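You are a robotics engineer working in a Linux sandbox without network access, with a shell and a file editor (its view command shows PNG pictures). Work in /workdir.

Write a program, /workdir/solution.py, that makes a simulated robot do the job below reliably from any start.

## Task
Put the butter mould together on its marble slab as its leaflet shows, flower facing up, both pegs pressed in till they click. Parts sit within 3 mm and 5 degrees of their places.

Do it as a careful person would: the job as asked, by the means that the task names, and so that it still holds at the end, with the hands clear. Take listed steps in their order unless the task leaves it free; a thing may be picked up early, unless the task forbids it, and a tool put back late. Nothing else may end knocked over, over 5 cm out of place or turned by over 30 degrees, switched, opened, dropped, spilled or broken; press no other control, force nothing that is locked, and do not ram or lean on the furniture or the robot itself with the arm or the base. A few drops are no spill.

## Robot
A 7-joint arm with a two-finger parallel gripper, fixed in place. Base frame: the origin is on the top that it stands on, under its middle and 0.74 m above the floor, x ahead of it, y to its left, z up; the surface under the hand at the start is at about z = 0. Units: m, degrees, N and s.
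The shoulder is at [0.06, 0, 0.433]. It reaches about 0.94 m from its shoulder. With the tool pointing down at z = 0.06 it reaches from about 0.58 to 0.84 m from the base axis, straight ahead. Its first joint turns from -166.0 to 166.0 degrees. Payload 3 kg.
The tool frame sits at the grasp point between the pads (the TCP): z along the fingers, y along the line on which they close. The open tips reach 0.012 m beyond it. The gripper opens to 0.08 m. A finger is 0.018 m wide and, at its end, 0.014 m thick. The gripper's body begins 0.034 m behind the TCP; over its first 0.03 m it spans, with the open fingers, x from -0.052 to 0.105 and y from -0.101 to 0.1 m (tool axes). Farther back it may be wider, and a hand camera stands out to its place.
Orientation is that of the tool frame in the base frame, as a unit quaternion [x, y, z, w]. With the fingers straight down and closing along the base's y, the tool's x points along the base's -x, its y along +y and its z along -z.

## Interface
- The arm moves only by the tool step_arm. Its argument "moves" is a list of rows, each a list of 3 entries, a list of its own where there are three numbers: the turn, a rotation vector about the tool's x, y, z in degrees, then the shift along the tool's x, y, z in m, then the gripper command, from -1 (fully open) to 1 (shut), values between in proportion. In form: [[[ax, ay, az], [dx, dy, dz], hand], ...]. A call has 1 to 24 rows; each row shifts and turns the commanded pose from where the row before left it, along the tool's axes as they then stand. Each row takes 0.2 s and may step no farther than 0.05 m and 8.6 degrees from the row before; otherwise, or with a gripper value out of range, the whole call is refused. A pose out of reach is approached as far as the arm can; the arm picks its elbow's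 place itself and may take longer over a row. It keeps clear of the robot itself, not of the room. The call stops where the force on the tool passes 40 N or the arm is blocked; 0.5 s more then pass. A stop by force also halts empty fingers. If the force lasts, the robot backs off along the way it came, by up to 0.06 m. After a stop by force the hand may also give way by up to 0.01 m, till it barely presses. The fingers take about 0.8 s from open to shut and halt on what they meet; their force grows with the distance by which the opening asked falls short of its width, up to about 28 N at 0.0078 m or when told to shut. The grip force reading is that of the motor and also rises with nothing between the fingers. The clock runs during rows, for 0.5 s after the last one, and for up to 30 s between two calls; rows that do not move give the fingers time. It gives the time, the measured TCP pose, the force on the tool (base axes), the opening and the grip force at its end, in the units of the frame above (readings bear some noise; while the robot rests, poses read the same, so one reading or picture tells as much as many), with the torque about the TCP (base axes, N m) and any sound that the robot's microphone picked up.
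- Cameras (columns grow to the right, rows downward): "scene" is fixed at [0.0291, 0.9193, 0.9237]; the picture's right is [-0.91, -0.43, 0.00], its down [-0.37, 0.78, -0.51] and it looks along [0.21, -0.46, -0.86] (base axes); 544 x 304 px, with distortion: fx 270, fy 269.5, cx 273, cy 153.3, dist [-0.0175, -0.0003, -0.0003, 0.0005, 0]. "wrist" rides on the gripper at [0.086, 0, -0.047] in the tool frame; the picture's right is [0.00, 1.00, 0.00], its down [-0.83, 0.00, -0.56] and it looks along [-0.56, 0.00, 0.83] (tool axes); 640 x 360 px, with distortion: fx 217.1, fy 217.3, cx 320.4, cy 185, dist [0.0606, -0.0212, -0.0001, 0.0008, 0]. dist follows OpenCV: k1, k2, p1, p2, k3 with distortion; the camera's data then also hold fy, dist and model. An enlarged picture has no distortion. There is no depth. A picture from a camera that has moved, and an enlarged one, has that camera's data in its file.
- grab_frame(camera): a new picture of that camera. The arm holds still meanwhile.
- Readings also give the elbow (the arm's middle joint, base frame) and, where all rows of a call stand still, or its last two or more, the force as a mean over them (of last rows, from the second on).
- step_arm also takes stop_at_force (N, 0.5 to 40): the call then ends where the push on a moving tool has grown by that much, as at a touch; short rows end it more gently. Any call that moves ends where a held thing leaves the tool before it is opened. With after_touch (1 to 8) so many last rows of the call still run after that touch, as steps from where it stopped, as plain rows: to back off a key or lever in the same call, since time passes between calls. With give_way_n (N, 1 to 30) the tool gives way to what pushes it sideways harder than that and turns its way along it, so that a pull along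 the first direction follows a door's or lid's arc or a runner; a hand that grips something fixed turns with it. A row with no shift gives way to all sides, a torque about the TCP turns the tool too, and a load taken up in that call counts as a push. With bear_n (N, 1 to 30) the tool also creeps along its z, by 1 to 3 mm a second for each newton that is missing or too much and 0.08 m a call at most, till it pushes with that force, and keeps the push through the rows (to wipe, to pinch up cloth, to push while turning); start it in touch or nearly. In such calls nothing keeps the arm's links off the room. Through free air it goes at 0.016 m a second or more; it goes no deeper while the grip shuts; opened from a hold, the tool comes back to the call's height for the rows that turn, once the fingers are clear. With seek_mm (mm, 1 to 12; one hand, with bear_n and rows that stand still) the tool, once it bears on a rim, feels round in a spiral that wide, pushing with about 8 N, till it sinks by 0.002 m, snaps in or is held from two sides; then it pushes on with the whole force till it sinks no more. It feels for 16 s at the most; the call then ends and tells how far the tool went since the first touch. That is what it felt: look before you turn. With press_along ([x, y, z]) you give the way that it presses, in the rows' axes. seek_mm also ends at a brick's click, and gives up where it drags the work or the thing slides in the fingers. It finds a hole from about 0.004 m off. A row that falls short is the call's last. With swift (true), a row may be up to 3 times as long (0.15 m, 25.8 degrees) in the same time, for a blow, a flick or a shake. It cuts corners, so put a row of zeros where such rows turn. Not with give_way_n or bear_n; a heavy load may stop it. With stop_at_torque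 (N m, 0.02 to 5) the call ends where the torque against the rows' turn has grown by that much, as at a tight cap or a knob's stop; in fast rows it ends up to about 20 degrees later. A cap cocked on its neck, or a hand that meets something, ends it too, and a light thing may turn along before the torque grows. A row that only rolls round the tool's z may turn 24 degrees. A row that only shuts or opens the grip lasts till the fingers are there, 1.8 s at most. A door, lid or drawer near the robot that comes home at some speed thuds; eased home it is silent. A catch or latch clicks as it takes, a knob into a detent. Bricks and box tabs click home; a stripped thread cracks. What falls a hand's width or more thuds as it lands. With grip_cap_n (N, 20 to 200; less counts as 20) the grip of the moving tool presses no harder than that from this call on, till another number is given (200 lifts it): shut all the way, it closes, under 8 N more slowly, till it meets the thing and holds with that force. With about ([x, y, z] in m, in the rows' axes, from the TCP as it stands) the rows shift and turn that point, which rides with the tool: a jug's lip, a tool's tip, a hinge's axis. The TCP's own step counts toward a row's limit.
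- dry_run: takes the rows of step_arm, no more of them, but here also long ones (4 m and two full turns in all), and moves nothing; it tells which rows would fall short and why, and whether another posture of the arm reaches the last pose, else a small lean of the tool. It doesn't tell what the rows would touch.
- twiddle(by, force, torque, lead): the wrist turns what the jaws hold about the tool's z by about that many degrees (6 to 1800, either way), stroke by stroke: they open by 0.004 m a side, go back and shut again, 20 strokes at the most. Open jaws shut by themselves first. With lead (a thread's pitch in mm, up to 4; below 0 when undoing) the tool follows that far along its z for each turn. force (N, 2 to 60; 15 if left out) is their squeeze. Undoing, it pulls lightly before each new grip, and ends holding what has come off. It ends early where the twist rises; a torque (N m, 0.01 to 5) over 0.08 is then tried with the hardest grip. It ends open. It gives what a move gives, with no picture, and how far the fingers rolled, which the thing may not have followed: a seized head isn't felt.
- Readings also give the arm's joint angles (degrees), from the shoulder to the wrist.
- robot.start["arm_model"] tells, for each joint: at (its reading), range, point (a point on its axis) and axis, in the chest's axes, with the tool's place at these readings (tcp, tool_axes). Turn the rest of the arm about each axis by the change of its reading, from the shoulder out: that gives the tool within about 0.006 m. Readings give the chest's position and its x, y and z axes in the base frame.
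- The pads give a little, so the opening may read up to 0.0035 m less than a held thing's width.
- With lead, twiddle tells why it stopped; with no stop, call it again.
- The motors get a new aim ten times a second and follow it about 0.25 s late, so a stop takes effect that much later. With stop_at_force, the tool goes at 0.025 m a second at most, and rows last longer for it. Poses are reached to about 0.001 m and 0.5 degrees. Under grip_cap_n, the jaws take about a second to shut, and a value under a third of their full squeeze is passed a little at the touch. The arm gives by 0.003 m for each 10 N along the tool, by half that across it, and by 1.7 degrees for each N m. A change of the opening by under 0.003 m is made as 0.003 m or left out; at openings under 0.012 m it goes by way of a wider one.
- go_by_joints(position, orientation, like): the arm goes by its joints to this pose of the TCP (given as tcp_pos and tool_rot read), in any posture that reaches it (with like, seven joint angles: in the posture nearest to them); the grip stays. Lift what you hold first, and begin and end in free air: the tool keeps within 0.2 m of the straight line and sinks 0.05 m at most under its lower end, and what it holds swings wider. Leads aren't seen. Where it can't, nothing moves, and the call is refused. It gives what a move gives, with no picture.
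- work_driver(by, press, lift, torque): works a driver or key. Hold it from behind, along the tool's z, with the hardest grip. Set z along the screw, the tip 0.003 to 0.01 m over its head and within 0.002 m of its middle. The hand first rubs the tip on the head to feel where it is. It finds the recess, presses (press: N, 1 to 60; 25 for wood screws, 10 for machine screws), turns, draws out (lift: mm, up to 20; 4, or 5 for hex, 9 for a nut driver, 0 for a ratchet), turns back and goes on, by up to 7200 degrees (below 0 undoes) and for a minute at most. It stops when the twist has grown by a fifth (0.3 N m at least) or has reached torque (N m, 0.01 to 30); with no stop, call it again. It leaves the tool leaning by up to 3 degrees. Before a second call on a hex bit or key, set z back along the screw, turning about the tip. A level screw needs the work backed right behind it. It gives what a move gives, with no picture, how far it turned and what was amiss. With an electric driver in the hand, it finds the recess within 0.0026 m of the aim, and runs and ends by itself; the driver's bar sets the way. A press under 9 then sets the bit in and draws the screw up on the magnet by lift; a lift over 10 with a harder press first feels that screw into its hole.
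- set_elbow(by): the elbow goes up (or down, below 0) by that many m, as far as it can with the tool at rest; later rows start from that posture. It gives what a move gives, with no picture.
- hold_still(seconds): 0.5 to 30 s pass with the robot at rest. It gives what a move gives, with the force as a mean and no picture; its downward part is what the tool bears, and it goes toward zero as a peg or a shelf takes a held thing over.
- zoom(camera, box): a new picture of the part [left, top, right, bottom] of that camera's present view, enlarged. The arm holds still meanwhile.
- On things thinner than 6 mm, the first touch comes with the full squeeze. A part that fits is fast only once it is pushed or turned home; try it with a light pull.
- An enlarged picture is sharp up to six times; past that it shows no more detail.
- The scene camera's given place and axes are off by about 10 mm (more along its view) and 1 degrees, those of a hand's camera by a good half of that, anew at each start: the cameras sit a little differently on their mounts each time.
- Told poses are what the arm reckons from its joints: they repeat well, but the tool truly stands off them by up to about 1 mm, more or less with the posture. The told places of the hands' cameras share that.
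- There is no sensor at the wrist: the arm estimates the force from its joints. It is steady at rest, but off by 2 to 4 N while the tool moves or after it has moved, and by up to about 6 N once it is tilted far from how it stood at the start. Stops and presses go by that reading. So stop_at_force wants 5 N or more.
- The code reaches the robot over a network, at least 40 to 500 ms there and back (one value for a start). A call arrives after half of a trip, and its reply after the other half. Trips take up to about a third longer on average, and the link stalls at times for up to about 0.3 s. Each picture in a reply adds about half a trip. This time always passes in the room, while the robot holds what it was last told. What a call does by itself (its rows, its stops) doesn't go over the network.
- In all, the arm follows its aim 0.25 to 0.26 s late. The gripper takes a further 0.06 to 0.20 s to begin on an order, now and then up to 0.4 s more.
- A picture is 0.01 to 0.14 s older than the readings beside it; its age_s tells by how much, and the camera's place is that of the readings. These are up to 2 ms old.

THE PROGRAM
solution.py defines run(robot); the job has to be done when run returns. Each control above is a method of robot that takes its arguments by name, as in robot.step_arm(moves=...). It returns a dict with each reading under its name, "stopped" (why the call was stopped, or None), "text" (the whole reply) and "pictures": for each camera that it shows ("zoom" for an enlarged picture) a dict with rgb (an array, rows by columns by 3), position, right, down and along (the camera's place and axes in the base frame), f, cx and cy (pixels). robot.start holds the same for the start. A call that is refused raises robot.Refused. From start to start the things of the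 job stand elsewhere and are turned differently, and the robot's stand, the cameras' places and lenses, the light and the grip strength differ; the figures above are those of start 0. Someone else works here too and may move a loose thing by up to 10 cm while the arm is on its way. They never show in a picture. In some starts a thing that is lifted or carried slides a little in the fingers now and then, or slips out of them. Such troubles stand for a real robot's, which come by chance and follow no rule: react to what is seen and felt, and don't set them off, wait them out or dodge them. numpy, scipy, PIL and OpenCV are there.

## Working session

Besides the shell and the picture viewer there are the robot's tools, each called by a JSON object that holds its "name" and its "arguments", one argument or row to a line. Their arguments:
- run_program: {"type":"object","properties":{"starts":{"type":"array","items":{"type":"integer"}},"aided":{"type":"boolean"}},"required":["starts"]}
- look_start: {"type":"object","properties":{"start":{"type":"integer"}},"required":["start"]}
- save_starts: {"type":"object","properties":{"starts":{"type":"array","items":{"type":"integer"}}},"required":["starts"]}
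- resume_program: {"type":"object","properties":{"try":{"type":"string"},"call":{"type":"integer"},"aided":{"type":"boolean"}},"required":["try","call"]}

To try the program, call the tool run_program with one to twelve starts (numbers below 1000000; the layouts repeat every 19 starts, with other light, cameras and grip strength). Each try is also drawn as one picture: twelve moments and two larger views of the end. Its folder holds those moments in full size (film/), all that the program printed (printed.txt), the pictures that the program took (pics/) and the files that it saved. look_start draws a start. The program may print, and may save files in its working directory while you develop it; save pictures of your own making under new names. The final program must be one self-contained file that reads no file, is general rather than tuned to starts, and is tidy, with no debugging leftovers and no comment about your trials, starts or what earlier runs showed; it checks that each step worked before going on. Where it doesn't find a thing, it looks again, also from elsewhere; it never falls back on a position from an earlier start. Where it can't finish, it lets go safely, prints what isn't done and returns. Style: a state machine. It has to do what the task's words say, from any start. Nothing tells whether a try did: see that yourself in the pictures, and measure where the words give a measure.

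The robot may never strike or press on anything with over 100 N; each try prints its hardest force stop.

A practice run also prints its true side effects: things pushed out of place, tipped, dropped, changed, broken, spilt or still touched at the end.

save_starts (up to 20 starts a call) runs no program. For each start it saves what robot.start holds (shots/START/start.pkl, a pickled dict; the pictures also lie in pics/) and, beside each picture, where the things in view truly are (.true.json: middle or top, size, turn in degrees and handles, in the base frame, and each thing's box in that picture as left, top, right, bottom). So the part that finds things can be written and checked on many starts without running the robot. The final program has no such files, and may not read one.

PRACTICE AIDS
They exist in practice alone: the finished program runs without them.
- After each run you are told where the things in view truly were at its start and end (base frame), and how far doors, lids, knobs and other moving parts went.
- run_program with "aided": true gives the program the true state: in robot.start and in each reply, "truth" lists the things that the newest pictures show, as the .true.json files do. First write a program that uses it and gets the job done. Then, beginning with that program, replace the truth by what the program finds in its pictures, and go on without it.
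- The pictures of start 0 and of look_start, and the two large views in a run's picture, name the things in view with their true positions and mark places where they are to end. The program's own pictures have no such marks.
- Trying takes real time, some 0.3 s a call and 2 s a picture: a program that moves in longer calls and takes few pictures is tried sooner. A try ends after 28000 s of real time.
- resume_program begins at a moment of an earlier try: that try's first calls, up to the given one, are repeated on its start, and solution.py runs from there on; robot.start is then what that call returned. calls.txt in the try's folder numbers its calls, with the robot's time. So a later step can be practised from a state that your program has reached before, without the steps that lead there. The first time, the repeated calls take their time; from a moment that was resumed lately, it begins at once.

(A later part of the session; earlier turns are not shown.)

```bash
cd /workdir; sed -n 420,480p src/h_job.py; cat src/c_arm.py src/e_route.py
```

```text
        clicks = arm.clicks
        for aside in (0 * X, *(1.5 * towards(angle) for angle in (0, 180, 90, 270))):
            arm.feel_to(shift(*aside - 15 * Z) @ tool, 36, 2)
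            if arm.clicks > clicks or (arm.stopped and -5 < (arm.pose - tool)[2, 3] < 2.5):
                scene.unpressed.remove(place)
            arm.follow([shift(z=35) @ tool], 15)
            if place not in scene.unpressed:
                return self.choose
        self.setbacks += 3
        raise Stuck('the peg does not click')

    # ----------------------------------------------------------------------------------- checking

    def astray(self, place, views):
        """The part of a place as the pictures show it, if they show that it is not in that place."""
        scene, raised = self.scene, place in self.scene.unpressed
        part, others = scene.in_place(place), scene.mould(place) + scene.around()
        _, in_place = examine(part, views, others, np.array([1, 1, .5, .5, .5, 1]), refine)
        leans = (0, -7, 7) if part.shape in (LONG_BOARD, SHORT_BOARD) else (0,)
        fits = [examine(Thing(part.shape, part.pose @ spin(lean * X)), views, others, np.array([2, 2, 2 + 3 * raised, 1.5, 1.5, 2]))
                for lean in leans]
        found, fit = max(fits, key=lambda pair: pair[1].evidence)
        found.pose[2, 3] += max(0, part.centre[2] - found.centre[2])
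        off = np.array(misfit(part.shape, found.pose, part.pose))
        if fit.support < SEEN:
            return found if fit.evidence < -5 else None
        shifted = (off > PLACE_TOLERANCE + (20 * raised, 0)).any() and fit.evidence > 1.1 * in_place.evidence + 12
        return found if shifted else None

    def verify(self):
        """Checks from where the hand is that the part has stayed in its place, and its neighbours in theirs."""
        scene = self.scene
        view = self.picture(scene.in_place(self.transfer.goal.place).surroundings)
        in_order = all(scene.locked(place) or not self.astray(place, [view]) for place in scene.filled[::-1])
        return self.choose if in_order else self.inspect

    def inspect(self):
        """Checks from several sides where the slab is, and that all that was put on it is in its place."""
        scene = self.scene
        views = self.look_round(scene.slab.centre + 40 * Z, 140, (280, 280, 280))
        slab, fit = examine(scene.slab, views, scene.mould()[1:] + scene.around(), np.array([4, 4, 1, .2, .2, 2]))
        if fit.support < SEEN:
            raise SlabLost('the slab is not where it was')
        scene.slab = slab
        for place in scene.filled[::-1]:
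            part = None if scene.locked(place) else self.astray(place, views)
            if part:
                print(f'inspect: a {place.shape.name} is not in its place')
                self.setbacks += 2
                scene.vacate(place)
                if part.support > SEEN + .2:
                    scene.loose.append(part)
                else:
                    self.leads = [slab.centre]
                break
        return self.choose if scene.empty or scene.unpressed else None


def run(robot):
    Job(robot).run()


# ------------------------------------------------------------------------------------------ arm

CAMERA_IN_TOOL = shift(86, 0, -47.7) @ spin(-34.2 * Y) @ spin(90 * Z)
FULL_OPENING = 80.
# Of the gap between the aim and the pose reached, a share outlasts a move, and so does all beyond the arm's play.
LASTING_SHARE, PLAY = .35, .45
PALM = Boxes.around([block(19, 101, (-62, -35)), block(25, 102, (-108, -62)), block(38, 98, (-150, -108)),
                     block(46, 46, (-165, -108)), block((-53, -26), 18, (-82, -42)),
                     block((72, 106), 16, (-74, -38)), block((26, 80), 8, (-102, -58))])
WRIST_BOXES = Boxes.around([block((-132, 48), 54, (-80, 50))])
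FOREARM_BOXES = Boxes.around([block(52, (40, 128), (-130, 52)), block(55, (-55, 95), (-260, -100))])
STAND = (Boxes.around([block((-200, 150), (-120, 220), (70, 100)), block((-95, 60), 85, (100, 240)),
                       block((-185, -115), (135, 205), (100, 1200))])
         + pillar(122, (0, 70)) + pillar(72, (100, 200)).moved(shift(60)) + pillar(57, (200, 490)).moved(shift(60)))
FIXED = STAND + Boxes.around([block(1500, 1500, (-50, 0))])


def fingers(opening):
    inner = opening / 2
    return Boxes.around(mirrored(block(9, (inner, inner + 14), (-8, 12)),
                                 block(10.5, (inner + 2, inner + 26), (-34, -8)), axis=Y))


def camera_pose(picture):
    pose = shift(*np.multiply(picture['position'], 1e3))
    pose[:3, :3] = Rotation.from_matrix(np.transpose([picture[axis] for axis in ('right', 'down', 'along')])).as_matrix()
    return pose


class Arm:
    """Moves the tool and keeps track of the pose that it was last told to take. Poses are those of the pictures."""

    def __init__(self, robot):
        self.robot, self.command, self.loaded, self.clicks = robot, -1., False, 0
        tool = camera_pose(robot.start['pictures']['wrist']) @ inverse(CAMERA_IN_TOOL)
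        self.offset = tool[:3, 3] - np.multiply(robot.start['tcp_pos'], 1e3)
        self.read(robot.start)
        self.aim = self.pose

    def read(self, reading):
        self.pose = shift(*np.multiply(reading['tcp_pos'], 1e3) + self.offset)
        self.pose[:3, :3] = Rotation.from_quat(reading['tool_rot']).as_matrix()
        self.joints = np.array(reading['joint angles'], float)
        self.opening = reading['gripper_width'] * 1e3
        self.clicks += 'snap' in str(reading.get('heard'))
        self.stopped = reading['stopped'] or ''
        short = any('out of reach' in key for key in reading)
        if self.stopped or short:
            self.aim = self.pose
        if self.loaded and ('left the tool' in self.stopped or self.opening < 5):
            self.loaded = False
            raise Slipped('the part slipped out of the fingers')
        if short and not self.stopped:
            raise NoWay('the arm falls short of a pose')

    def rows(self, poses, pace, turn):
        rows, here = [], self.aim
        for goal in poses:
            start, (far, angle) = here, apart(here, goal)
            count = max(1, math.ceil(far / pace), math.ceil(angle / turn))
            for i in range(count):
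                there = between(start, goal, (i + 1) / count)
                step = inverse(here) @ there
                rows.append([turn_of(step).tolist(), (step[:3, 3] / 1e3).tolist(), self.command])
                here = there
        return rows

    def follow(self, poses, pace=45., **options):
        """Goes through these poses in straight lines; tells whether it got to the last."""
        rows = self.rows(poses, pace, 8.4)
        for first in range(0, len(rows), 24):
            self.read(self.robot.step_arm(moves=rows[first:first + 24], **options))
            if self.stopped:
                return False
        self.aim = poses[-1]
        return True

    def move(self, pose, pace=20.):
        """Goes straight to a pose through free air, unless it is there already."""
        far, angle = apart(self.aim, pose)
        if (far > 2.5 or angle > 1) and not self.follow([pose], pace):
            raise Upset('the arm was stopped on its way')

    def feel_to(self, pose, force, pace=3.):
        """Goes slowly to a pose unless it meets this force; tells how far short it ends."""
        lasting = max(LASTING_SHARE, 1 - PLAY / (apart(self.aim, self.pose)[0] + 1e-6))
        start, goal = self.aim, between(pose, pose @ inverse(self.pose) @ self.aim, lasting)
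        if not self.follow([goal], pace, stop_at_force=force) and "row's line" in self.stopped:
            way = (goal - start)[:3, 3]
            self.aim = between(start, goal, np.clip((self.pose - start)[:3, 3] @ way / (way @ way + 1e-6), 0, 1))
        return np.linalg.norm(pose[:3, 3] - self.pose[:3, 3])

    def reaches(self, pose):
        """Whether the robot itself finds the straight way to a pose within its reach."""
        return 'fall short' not in self.robot.dry_run(moves=self.rows([pose], 4000, 360))['text']

    def take_posture(self, joints):
        """Turns the joints to these angles; where the robot refuses that, the tool is led the same way."""
        way = link_frames(np.linspace(self.joints, joints, 7))[-1][1:]
        try:
            self.read(self.robot.go_by_joints(
                position=((way[-1, :3, 3] - self.offset) / 1e3).tolist(),
                orientation=Rotation.from_matrix(way[-1, :3, :3]).as_quat().tolist(), like=joints.tolist()))
            self.aim = between(way[-1], self.pose, bool(self.stopped))
        except self.robot.Refused:
            self.follow(way)
        if self.stopped:
            raise Upset('the arm was stopped on its way')

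    def set_jaws(self, opening):
        self.command = float(np.clip(1 - 2 * opening / FULL_OPENING, -1, 1))
        self.read(self.robot.step_arm(moves=[[[0, 0, 0], [0, 0, 0], self.command]]))


# --------------------------------------------------------------------------------------- routes

MARGIN = 20.
EASY_LOW, EASY_HIGH = np.array([(-150, -40, -40, 45, -140, 0, -195), (150, 80, 40, 167, 140, 140, 105)])


def arm_clearance(joints, hand, obstacles):
    links = zip((FOREARM_BOXES, WRIST_BOXES, hand), link_frames(joints)[-3:])
    return np.min([boxes.clearance(frames, obstacles) for boxes, frames in links], 0)


def lifted(pose, joints, hand, obstacles, room):
    """The lowest pose straight above this one at which the hand has so much room, with its posture."""
    path, costs = glide(joints[None], 11 * GLIDE_STEP * Z)
    easy = np.isfinite(costs[:, 0]) | np.isinf(awkwardness(joints[None]))
    path = [joints, *path[:easy.cumprod().sum(), 0]]
    rises = GLIDE_STEP * np.arange(len(path))
    poses = np.array([shift(z=rise) @ pose for rise in rises])
    best = (hand.clearance(poses, obstacles, room + 1) - rises / 20).argmax()
    return poses[best], path[best]


def hops(corners, strides):
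    """The postures on the way through some, such that no joint turns by more than its stride at a time."""
    return np.concatenate([np.linspace(a, b, 1 + math.ceil((np.abs(b - a) / strides).max()))[1:]
                           for a, b in itertools.pairwise(corners)])


def postures_above(joints, low, high, random):
    """Postures near a given one, within limits, that raise the hand by various heights without swinging it much."""
    tool, chosen = link_frames(joints[None])[-1][0], [joints]
    for rise in range(25, 250, 25):
        tries = np.clip(chosen[-1] + random.normal(0, 4, (500, 7)), low, high)
        tools = link_frames(tries)[-1]
        misses = (np.linalg.norm(tools[:, :3, 3] - tool[:3, 3] - rise * Z, axis=1) + .2 * np.abs(tries - joints).sum(1)
                  + 50 * np.linalg.norm(tools[:, :3, :3] - tool[:3, :3], axis=(1, 2)))
        chosen.append(tries[misses.argmin()])
    return np.array(chosen)


def route(first, last, hand, obstacles, random):
    """The postures of a short, low and clear way from one posture of the arm to another.

    It is the shortest path through postures strewn round the direct way. A leg is checked only when it is
    needed, and the postures at the ends of a blocked leg become less attractive.
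    """
    ends = np.array([first, last])
    tips, at_ends = link_frames(ends)[-1][:, :3, 3], arm_clearance(ends, hand, obstacles)
    least = np.minimum(at_ends - 1.5, at_ends * .45)

    def clear(joints):
        away = np.linalg.norm(link_frames(joints)[-1][:, None, :3, 3] - tips, axis=2)
        return arm_clearance(joints, hand, obstacles) >= np.minimum(MARGIN, (least + .1 * away).min(1))

    @cache
    def passable(a, b):
        return clear(hops(nodes[[a, b]], 2.5)).all()

    low, high = np.minimum(EASY_LOW, ends.min(0)), np.maximum(EASY_HIGH, ends.max(0))
    above = [postures_above(end, low, high, random) for end in ends]
    shares = random.uniform(0, 1, (160, 1))
    strewn = (1 - shares) * random.choice(above[0], 160) + shares * random.choice(above[1], 160)
    strewn += random.uniform(0, 1.5, (160, 1)) * random.normal((0, -8, 0, 0, 0, 0, 0), (10, 12, 5, 14, 10, 14, 14), (160, 7))
    strewn = np.concatenate([above[0][1:], above[1][1:], np.clip(strewn, low, high)])
    nodes = np.concatenate([ends, strewn[clear(strewn)]])
    heights = link_frames(nodes)[-1][:, 2, 3]
    costs = np.linalg.norm((nodes[:, None] - nodes) * (1, 1.5, 1, 1.5, .7, .7, .5), axis=2) + 12 + (heights[:, None] + heights) / 25
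    for _ in range(400):
        before, way = dijkstra(costs, indices=1, return_predecessors=True)[1], [0]
        while before[way[-1]] >= 0:
            way.append(before[way[-1]])
        if way[-1] != 1:
            break
        blocked = [(a, b) for a, b in itertools.pairwise(way) if not passable(min(a, b), max(a, b))]
        if not blocked:
            return hops(nodes[way], (60, 45, 60, 45, 70, 70, 150))
        for a, b in blocked:
            costs[a, b] = costs[b, a] = np.inf
            costs[[a, b]] += 12 * (np.array([[a], [b]]) > 1)
    raise NoWay('there is no clear way for the arm')


def viewpoints(target, distances, joints, hand, obstacles, random):
    """Poses from which the hand's camera sees a place from different sides, one for each distance."""
    chosen, sights = [], []
    for distance in distances:
        poses = []
        for yaw, pitch in itertools.product(np.arange(0, 360, 30) + random.uniform(0, 30), (0, 15, 30)):
            camera = hand_pose((0, 0, 0), yaw, pitch) @ CAMERA_IN_TOOL
            poses.append(hand_pose(target - distance * camera[:3, 2] - camera[:3, 3], yaw, pitch))
        choices = []
        for pose, room in zip(poses, hand.clearance(np.array(poses), obstacles, 40)):
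            there, cost = posture(pose) if room >= 40 else (None, np.inf)
            if cost < 2.5 and arm_clearance(there, hand, obstacles)[0] > MARGIN:
                sight = np.append((pose @ CAMERA_IN_TOOL)[:3, 2], .35 * pose[:3, 1])
                novelty = min((np.linalg.norm(sight - other) for other in sights), default=0)
                choices.append((min(novelty, .8) - .2 * cost - np.abs(there - joints).max() / 500 + random.uniform(0, .1), there, pose, sight))
        if choices:
            _, joints, pose, sight = max(choices, key=lambda choice: choice[0])
            chosen.append(pose)
            sights.append(sight)
    return chosen
```

```bash
cd /workdir; cat src/f_scene.py src/g_plan.py
```

```text
# ---------------------------------------------------------------------------------------- scene

FENCE = Boxes.around([block((40, 400), 1500, (0, 1200))])
STANDS = {PEG: HOLDER, LONG_BOARD: RAILS, SHORT_BOARD: RAILS}


def overview(views, colour, cell, height):
    """The hull of a colour over all that the arm can reach."""
    return Hull(views, colour, (-300, -950, 4), (1000, 950, height), cell)


def upright(shape):
    return [shift(z=6 * bool(shape.pinches)) @ shape.stances()[0]]


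def lying(shape):
    return [shift(z=height) @ stance for stance in shape.stances() for height in (3, 22, 96)]


def leaning(shape):
    poses = [spin(angle * towards(side)) @ stance for stance in shape.stances() for side in range(0, 360, 90) for angle in (15, 35)]
    return [shift(z=6 - carry(pose, shape.corners)[:, 2].min()) @ pose for pose in poses]


class Scene:
    """What is known about the table and the things on it. The places of the mould are in the slab's frame."""

    def __init__(self):
        self.places = [Thing(shape, seat) for shape, seats in STEPS for seat in seats]
        self.slab, self.filled, self.unpressed, self.loose, self.fixtures, self.fences = None, [], [], [], [], []
        self.unknown = Boxes.around([block(1200, 1200, (0, 280))])
        self.ground = self.table = self.bare = None

    @property
    def empty(self):
        return [place for place in self.places if place not in self.filled]

    @property
    def missing(self):
        """The shapes of the parts that have not been found."""
        shapes = [place.shape for place in self.empty]
        for part in self.loose:
            with suppress(ValueError):
                shapes.remove(part.shape)
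        return shapes

    def in_place(self, place):
        return Thing(place.shape, self.slab.pose @ place.pose)

    @property
    def next_places(self):
        """The empty places of the present step of the leaflet."""
        return [place for place in self.empty if place.shape is self.empty[0].shape]

    @property
    def litter(self):
        """The loose parts that lie on the slab."""
        room = Boxes.around([block(100, 42, (24, 200))])
        return [part for part in self.loose if room.clearance(self.slab.pose[None], part.boxes)[0] < 0]

    def covers(self, part):
        """The loose parts that are in the way as a part is lifted."""
        way = np.array([shift(z=rise) @ part.pose for rise in (10, 20, 35)])
        return [other for other in self.loose if other is not part and part.shape.boxes.clearance(way, other.boxes).min() < -3]

    def uncovered(self, parts):
        """Those parts that lie free, or else those that have to go first to free them."""
        for _ in STEPS:
            free = [part for part in parts if not self.covers(part)]
            if free or not parts:
                return free
            parts = self.covers(parts[0])
        return parts

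    def rests_on(self, upper, lower):
        """Whether the part of one place keeps that of another from being taken out."""
        later = self.places.index(upper) > self.places.index(lower) and upper.shape is not lower.shape
        return later and (lower.shape not in (YOKE, PEG) or apart(upper.pose, lower.pose)[0] < 60)

    def locked(self, place):
        """Whether a peg that has clicked holds the part of a place fast."""
        return any(other.shape is PEG and other not in self.unpressed and (other is place or self.rests_on(other, place))
                   for other in self.filled)

    def vacate(self, place):
        """Takes a place as empty, and all that rests on its part as loose."""
        upper = [other for other in self.filled if self.rests_on(other, place)]
        self.loose += map(self.in_place, upper)
        self.filled, self.unpressed = ([other for other in places if other not in (place, *upper)]
                                       for places in (self.filled, self.unpressed))

    def mould(self, without=None):
        return [self.slab, *(self.in_place(place) for place in self.filled if place is not without)] if self.slab else []

    def around(self, *without):
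        """The things that are not part of the mould."""
        return [thing for thing in self.fixtures + self.loose if thing not in without]

    def things(self, *without):
        return self.mould() + self.around(*without)

    def obstacles(self, *without):
        return sum((thing.boxes for thing in self.things(*without)), FIXED + self.unknown)

    @property
    def empty_holders(self):
        return [holder for holder in self.fixtures if holder.shape is HOLDER
                and all(np.linalg.norm((part.centre - holder.centre)[:2]) > 15 for part in self.loose)]

    def count(self, shape):
        return sum(thing.shape is shape for thing in self.fixtures)

    def find_slab(self, views):
        """Finds the slab with what is on it in wide pictures, each taken alone, as the camera's mount may not be known yet."""
        guesses = overview(views, 'white', 8, 60).guesses(SLAB, upright(SLAB), 5)
        fits = []
        for pose in (guess @ half for guess in guesses for half in SLAB.symmetries[:1 + bool(self.filled)]):
            mould = [Thing(SLAB, pose), *(Thing(place.shape, pose @ place.pose) for place in self.filled)]
            fits += [(pose, locate(mould, [view], [], shift(*mould[0].centre), np.array([12, 12, 7, .6, .6, 5])))
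                     for view in views if view.shows(view.project(mould[0].centre), 30)]
        fits = [(pose, fit) for pose, fit in fits if fit.support > .55]
        if not fits:
            raise SlabLost('the slab was not found')
        pose, fit = max(fits, key=lambda pair: pair[1].evidence)
        self.slab = Thing(SLAB, fit.motion @ pose)

    def find_fixtures(self, views):
        for shape, number, cell, height in ((LEAFLET, 1, 16, 320), (TRAY, 2, 6, 9)):
            if self.count(shape) < number:
                hull = overview(views, shape.colour, cell, height)
                for thing in self.fixtures:
                    hull.remove(thing)
                self.fixtures += recognise([shape] * (number - self.count(shape)), hull, views, self.things(), upright)

    def map_table(self, views):
        """Finds the table's top, the bare part of it, and what stands on it besides the known things.

        What is beyond its far edges is not known, so they get fences.
        """
        green, blue = (overview(views, colour, 10, 5) for colour in ('green', 'blue'))
        self.ground, self.bare = green.points[:, :, 0], green.filled[..., 0] > .7
        _, patches, sizes, _ = cv2.connectedComponentsWithStats(cv2.morphologyEx(self.bare.astype(np.uint8), cv2.MORPH_OPEN, np.ones((5, 5))))
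        areas = sizes[:, cv2.CC_STAT_AREA] * (np.arange(len(sizes)) > 0)
        points = np.concatenate([self.ground[areas[patches] > areas.max() / 10],
                                 *(carry(thing.pose, thing.shape.corners) for thing in self.things())])
        middle, size, yaw = cv2.minAreaRect(points[:, :2].astype(np.float32))
        self.table = shift(*middle) @ spin(yaw * Z), np.array(size) / 2
        edges = [self.table[0] @ spin(90 * side * Z) @ shift(size[side % 2] / 2) for side in range(4)]
        self.fences = [FENCE.moved(edge) for edge in edges if inverse(edge)[0, 3] < -350]
        odd = self.on_table(self.ground, 0) & ((green.share + blue.share < .3) & (green.seeing > 1))[..., 0]
        odd = cv2.morphologyEx(odd.astype(np.uint8), cv2.MORPH_OPEN, np.ones((5, 5)))[::3, ::3] > 0
        height = 120 if self.count(LEAFLET) else 280
        cells = np.array([shift(x, y, height / 2) for x, y, _ in self.ground[::3, ::3][odd]]).reshape(-1, 4, 4)
        self.unknown = Boxes(cells, np.tile((20, 20, height / 2), (len(cells), 1)))
        self.explain()

    def room_at(self, points, *without):
        """How far places on the table are from the known things and the robot's stand."""
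        known = sum((thing.boxes for thing in self.things(*without)), STAND)
        posts = np.array([shift(*point[:2]) for point in points]).reshape(-1, 4, 4)
        return Boxes.around([block(1, 1, (1, 120))]).clearance(posts, known, 160)

    def explain(self):
        """Drops those unknown obstacles that have turned out to be known things."""
        still = self.room_at(self.unknown.poses[:, :3, 3]) > 45
        self.unknown = Boxes(self.unknown.poses[still], self.unknown.halves[still])

    def on_table(self, points, inset):
        pose, half = self.table
        return (np.abs(carry(inverse(pose), points)[..., :2]) < half - inset).all(-1)

    def stray_wood(self, hull, margin):
        """Leaves in a hull only what is over the table and is none of the known things."""
        hull.filled *= self.on_table(hull.points, 2 * margin)
        for thing in self.things():
            if thing.shape.colour != 'blue':
                hull.remove(thing, margin if thing.shape is not LEAFLET else 15)
        return hull

    def wood_spots(self, views):
        """The places where the pictures show wood that is not accounted for, those near the slab first."""
        hull = self.stray_wood(overview(views, 'wood', 10, 35), 12)
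        amount = cv2.GaussianBlur(hull.filled.max(2), (0, 0), 6)
        spots = hull.points[:, :, -1][(amount == cv2.dilate(amount, np.ones((21, 21)))) & (amount > .006)]
        return sorted(spots, key=lambda spot: np.linalg.norm(spot - self.slab.centre))

    def note_stand(self, part):
        """Until the first part is placed, a board or peg that is upright on a tray shows where its stand is."""
        stand = STANDS.get(part.shape)
        in_stand = stand and slant(part.pose[:3, 2]) < 5 and abs(part.pose[2, 3] - 8) < 3 and not self.filled
        if in_stand and all(apart(other.pose, part.pose)[0] > 20 for other in self.fixtures if other.shape is stand):
            self.fixtures.append(Thing(stand, part.pose.copy()))

    def find_parts(self, views, spot, thorough):
        """Finds anew the parts round a spot. Where there are too many of a kind, those that fit best are kept."""
        self.loose = [part for part in self.loose if np.linalg.norm((part.centre - spot)[:2]) > 170]
        hull = self.stray_wood(Hull(views, 'wood', (*spot[:2] - 240, 2), (*spot[:2] + 240, 150), 4), 3)
        wanted = [place.shape for place in self.empty]
        for rests in (upright, lying, leaning)[:3 if thorough else 1]:
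            found = recognise(wanted if rests is upright else self.missing, hull, views, self.things(), rests)
            for part in found:
                part.pose = settled(part, views, self.things() + [other for other in found if other is not part]).pose
                self.note_stand(part)
            parts = sorted(self.loose + found, key=lambda part: -part.support)
            self.loose = [part for shape in dict.fromkeys(wanted)
                          for part in [part for part in parts if part.shape is shape][:wanted.count(shape)]]
        self.explain()

    def free_spots(self, part):
        """A few bare places, well within reach, where a part may be put down."""
        points = self.ground[::2, ::2][self.bare[::2, ::2]] * (1, 1, 0)
        room = cv2.distanceTransform(self.bare.astype(np.uint8), cv2.DIST_L2, 5)[::2, ::2][self.bare[::2, ::2]] * 10
        room = np.minimum(room + 20, self.room_at(points, part))
        merit = (room - .5 * np.abs(np.linalg.norm((points - SHOULDER)[:, :2], axis=1) - 480)
                 - .1 * np.linalg.norm(points - part.centre, axis=1))
        merit[room < 45 + part.shape.size.max() / 4] = -np.inf
        spots = []
        while len(spots) < 3 and merit.max(initial=-np.inf) > -np.inf:
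            spots.append(points[merit.argmax()])
            merit[np.linalg.norm(points - spots[-1], axis=1) < 130] = -np.inf
        return spots


# --------------------------------------------------------------------------------------- grasps

STAND_OFF = 65.
TAKING_SPARE, LEAVING_SPARE = 22., 9.


def hand_boxes(opening):
    return PALM + fingers(min(opening, FULL_OPENING))


@dataclass
class Holds:
    """Ways of holding a part: the tool's poses in the part's frame, the widths there and how insecure each is."""
    poses: np.ndarray
    widths: np.ndarray
    costs: np.ndarray

    def with_another(self, pose, width):
        return Holds(np.append(self.poses, [pose], 0), np.append(self.widths, width), np.append(self.costs, 0))


@cache
def holds_of(shape):
    def depths(poses, points):
        return shape.depth(points @ poses[:, :3, :3].transpose(0, 2, 1) + poses[:, None, :3, 3])

    kept = []
    for pinch in shape.pinches:
        along = X if abs(pinch.axis[2]) > .5 else Z
        frame = np.eye(4)
        frame[:3, :3] = np.column_stack([np.cross(pinch.axis, along), pinch.axis, along])
        poses = np.array([shift(*place) @ frame @ spin(angle * Y) @ spin(roll * Z)
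                          for place in pinch.places for angle in range(0, 360, 10) for roll in (0, 180)])
        poses = poses[PALM.clearance(poses, shape.boxes) > 4]
        inner = min(pinch.width + LEAVING_SPARE, FULL_OPENING) / 2
        poses = poses[depths(poses, grid((-9, 0, 9), both_ways(inner), range(12, -60, -8))).min(1) > .5]
        pads = [grid(np.linspace(-8, 8, 7), [side], np.linspace(-7, 11, 10)) for side in both_ways(pinch.width / 2 - 1.5)]
        contact = np.min([ramp(depths(poses, pad), 1, -1).mean(1) for pad in pads], 0)
        contact /= contact.max()
        kept += [(pose, pinch.width, 2.5 * (1 - share) ** 2) for pose, share in zip(poses, contact) if share > .17]
    return Holds(*map(np.array, zip(*kept)))


def hand_costs(part, holds, obstacles, spare):
    """How awkward each way of holding a part is where it stands; infinite where the hand has no room."""
    tools = part.pose @ holds.poses
    tilt, slope = np.degrees(np.arccos(np.clip(-tools[:, 2, 2], -1, 1))), np.degrees(np.arcsin(np.clip(tools[:, 2, 1], -1, 1)))
    lever = np.linalg.norm((tools[:, :3, 3] - part.centre)[:, :2], axis=1)
    costs = holds.costs / 2 + (tilt / 45) ** 2 + (slope / 20) ** 2 + (lever / 60) ** 2 * (.2 + part.shape.volume / 1e5)
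    costs[(tilt > 92) | (np.abs(slope) > 50)] = np.inf
    for width in np.unique(holds.widths):
        for boxes, least, ample in ((fingers(min(width + spare, FULL_OPENING)), .9, 3), (PALM, 2.5, 14)):
            for back in (0, STAND_OFF / 2):
                index = np.flatnonzero((holds.widths == width) & np.isfinite(costs))
                gap = boxes.clearance(tools[index] @ shift(z=-back), obstacles, ample)
                costs[index] += np.where(gap < least, np.inf, .4 * ramp(gap, ample, least))
    return costs


def ways_off(tool, rise):
    """The two ways by which the hand comes to a part or leaves it: straight up, and back along the fingers."""
    return [rise * Z, -STAND_OFF * tool[:3, 2]]


def arm_cost(tool, ways, obstacles):
    """How awkward it is for the arm to take a pose of the tool and to follow some straight ways from it."""
    joints, cost = posture(tool, ways)
    if np.isinf(cost):
        return cost
    forearm, wrist, _ = link_frames(joints)[-3:]
    gap = min(FOREARM_BOXES.clearance(forearm, obstacles).min(), WRIST_BOXES.clearance(wrist, obstacles).min())
    return np.inf if gap < 5 else cost + ramp(gap, 25, 5)


@dataclass
class Goal:
    """Where a part is let go: its pose, and the place in the mould that it then drops into, by so much."""
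    pose: np.ndarray
    place: Thing = None
    drop: float = 0.

    @property
    def gates(self):
        return [gate - self.drop for gate in self.place.shape.gates]

    @property
    def hover(self):
        """How far above it the part is well clear."""
        return self.gates[0] + 5 if self.place else 15.


@dataclass
class Transfer:
    part: Thing
    hold: np.ndarray
    width: float
    goal: Goal
    cost: float


def plan_transfer(part, goals, rests, obstacles, shunned, held=None):
    """The first leg of the easiest way to bring a part to a goal, if need be by way of rests on the table.

    The cost of the arm's posture is taken as middling until a promising way needs it. None if there is no way.
    """
    shape, middling, regrip = part.shape, .7, 3.
    holds = holds_of(shape).with_another(held.hold, held.width) if held else holds_of(shape)
    stops = [Goal(part.pose), *goals, *rests]
    costs = np.array([hand_costs(Thing(shape, stop.pose), holds, obstacles, LEAVING_SPARE if stop.place else TAKING_SPARE)
                      for stop in stops]) + middling
    checked = np.zeros(costs.shape, bool)
    for stop, row in zip(stops, costs):
        if stop.place:
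            lenses = (shift(z=stop.hover) @ stop.pose @ holds.poses @ CAMERA_IN_TOOL)[:, :3, 3]
            foot = stop.pose[:3, 3] + (10 - stop.drop) * Z
            row += stop.drop / 6 + apart(part.pose, stop.pose)[1] / 180
            row[np.isfinite(row)] += hidden(lenses[np.isfinite(row)], foot, [obstacles.planes()])
    if held:
        costs[0, :-1], costs[0, -1], checked[0, -1] = np.inf, 0, True
    ends, possible = np.arange(1, 1 + len(goals)), np.isfinite(costs)
    tools = np.concatenate([stop.pose @ holds.poses[row] for stop, row in zip(stops, possible)])
    for _ in range(1500):
        values = np.full(len(stops), np.inf)
        values[ends] = 0
        for _ in range(4 if rests else 1):
            onward = (costs + values[:, None]).min(0)
            values[1 + len(goals):] = regrip + (costs[1 + len(goals):] + onward).min(1)
        if not np.isfinite((costs[0] + onward).min()):
            break
        steps, here = [], 0
        while here not in ends:
            hold = (costs[here] + onward).argmin()
            steps += [(here, hold), (here := (costs[:, hold] + values).argmin(), hold)]
        unchecked = [step for step in steps if not checked[step]]
        if not unchecked:
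            there, hold = steps[1]
            return Transfer(part, holds.poses[hold], holds.widths[hold], stops[there], sum(costs[step] for step in steps))
        for stop, hold in unchecked:
            tool = stops[stop].pose @ holds.poses[hold]
            failures = sum(max(apart(tool, other)) < 17 for other in shunned)
            rise = max(50, stops[stop].hover + 15)
            alike = np.isfinite(costs) & ~checked
            alike[alike] = np.abs(tools[alike[possible]] - tool).max((1, 2)) < .01
            costs[alike] += arm_cost(tool, ways_off(tool, rise), obstacles) - middling + 2.5 * failures
            checked |= alike
    return None


def seat_goals(scene, places):
    return [Goal(shift(z=drop) @ scene.slab.pose @ place.pose @ symmetry, place, drop)
            for place in places for symmetry in place.shape.symmetries for drop in place.shape.drops]


def rest_goals(scene, part):
    """Where a part may be put aside: steadily on a free spot or, for a peg, in an empty holder."""
    rests = [(shift(*spot) @ spin(azimuth(spot) * Z), stance) for spot in scene.free_spots(part) for stance in part.shape.stances(6)]
    rests += [(holder.pose, np.eye(4)) for holder in scene.empty_holders if part.shape is PEG]
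    return [Goal(spot @ spin(yaw * Z) @ stance) for spot, stance in rests for yaw in range(0, 360, 45)]


def fingertips_on(point, obstacles, way=0 * Z):
    """The easiest pose of the tool in which the shut fingertips bear on a point from above and can go a way; or None."""
    tools = np.array([hand_pose(point, yaw, pitch) @ shift(9 * np.sign(pitch), 0, -12)
                      for yaw in range(0, 360, 15) for pitch in both_ways(0, 10, 20, 30, 45)])
    for start in (shift(z=30), np.eye(4), shift(*way)):
        tools = tools[(PALM.clearance(start @ tools, obstacles) > 6) & (fingers(0).clearance(start @ tools, obstacles) > -5)]
    costs = [arm_cost(tool, [40 * Z, way], obstacles) + slant(-tool[:3, 2]) / 8 for tool in tools]
    return tools[np.argmin(costs)] if np.isfinite(costs).any() else None


def plan_drag(part, goals, obstacles, shunned):
    """How to drag a part that lies flat, by the fingertips, to where it can be taken. None if there is no way."""
    heights = carry(part.pose, part.shape.corners)[:, 2]
    spots = [np.append((part.centre + along * part.pose[:3, 0])[:2], heights.max())
             for along in part.shape.size[0] * np.array([0, .2, -.2, .35, -.35])]
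    spots = [spot for spot in spots if part.shape.depth(carry(inverse(part.pose), spot)) < 2 and np.ptp(heights) < 30]
    drags = []
    for way in (length * towards(angle) for length in (40, 60, 85) for angle in range(0, 360, 20) if spots):
        path = np.array([shift(*share * way + 4 * Z) @ part.pose for share in (.25, .5, .75, 1)])
        moved = Thing(part.shape, shift(*way) @ part.pose)
        then = part.shape.boxes.clearance(path, obstacles).min() > 1 and plan_transfer(moved, goals, [], obstacles, shunned)
        if then:
            drags.append((then.cost + np.linalg.norm(way) / 150, way, moved))
    for (cost, way, moved), spot in itertools.product(sorted(drags, key=lambda drag: drag[0])[:4], spots):
        tool = fingertips_on(spot, obstacles, way)
        if tool is not None:
            return Transfer(part, inverse(part.pose) @ tool, 0, Goal(moved.pose), cost)
    return None
```

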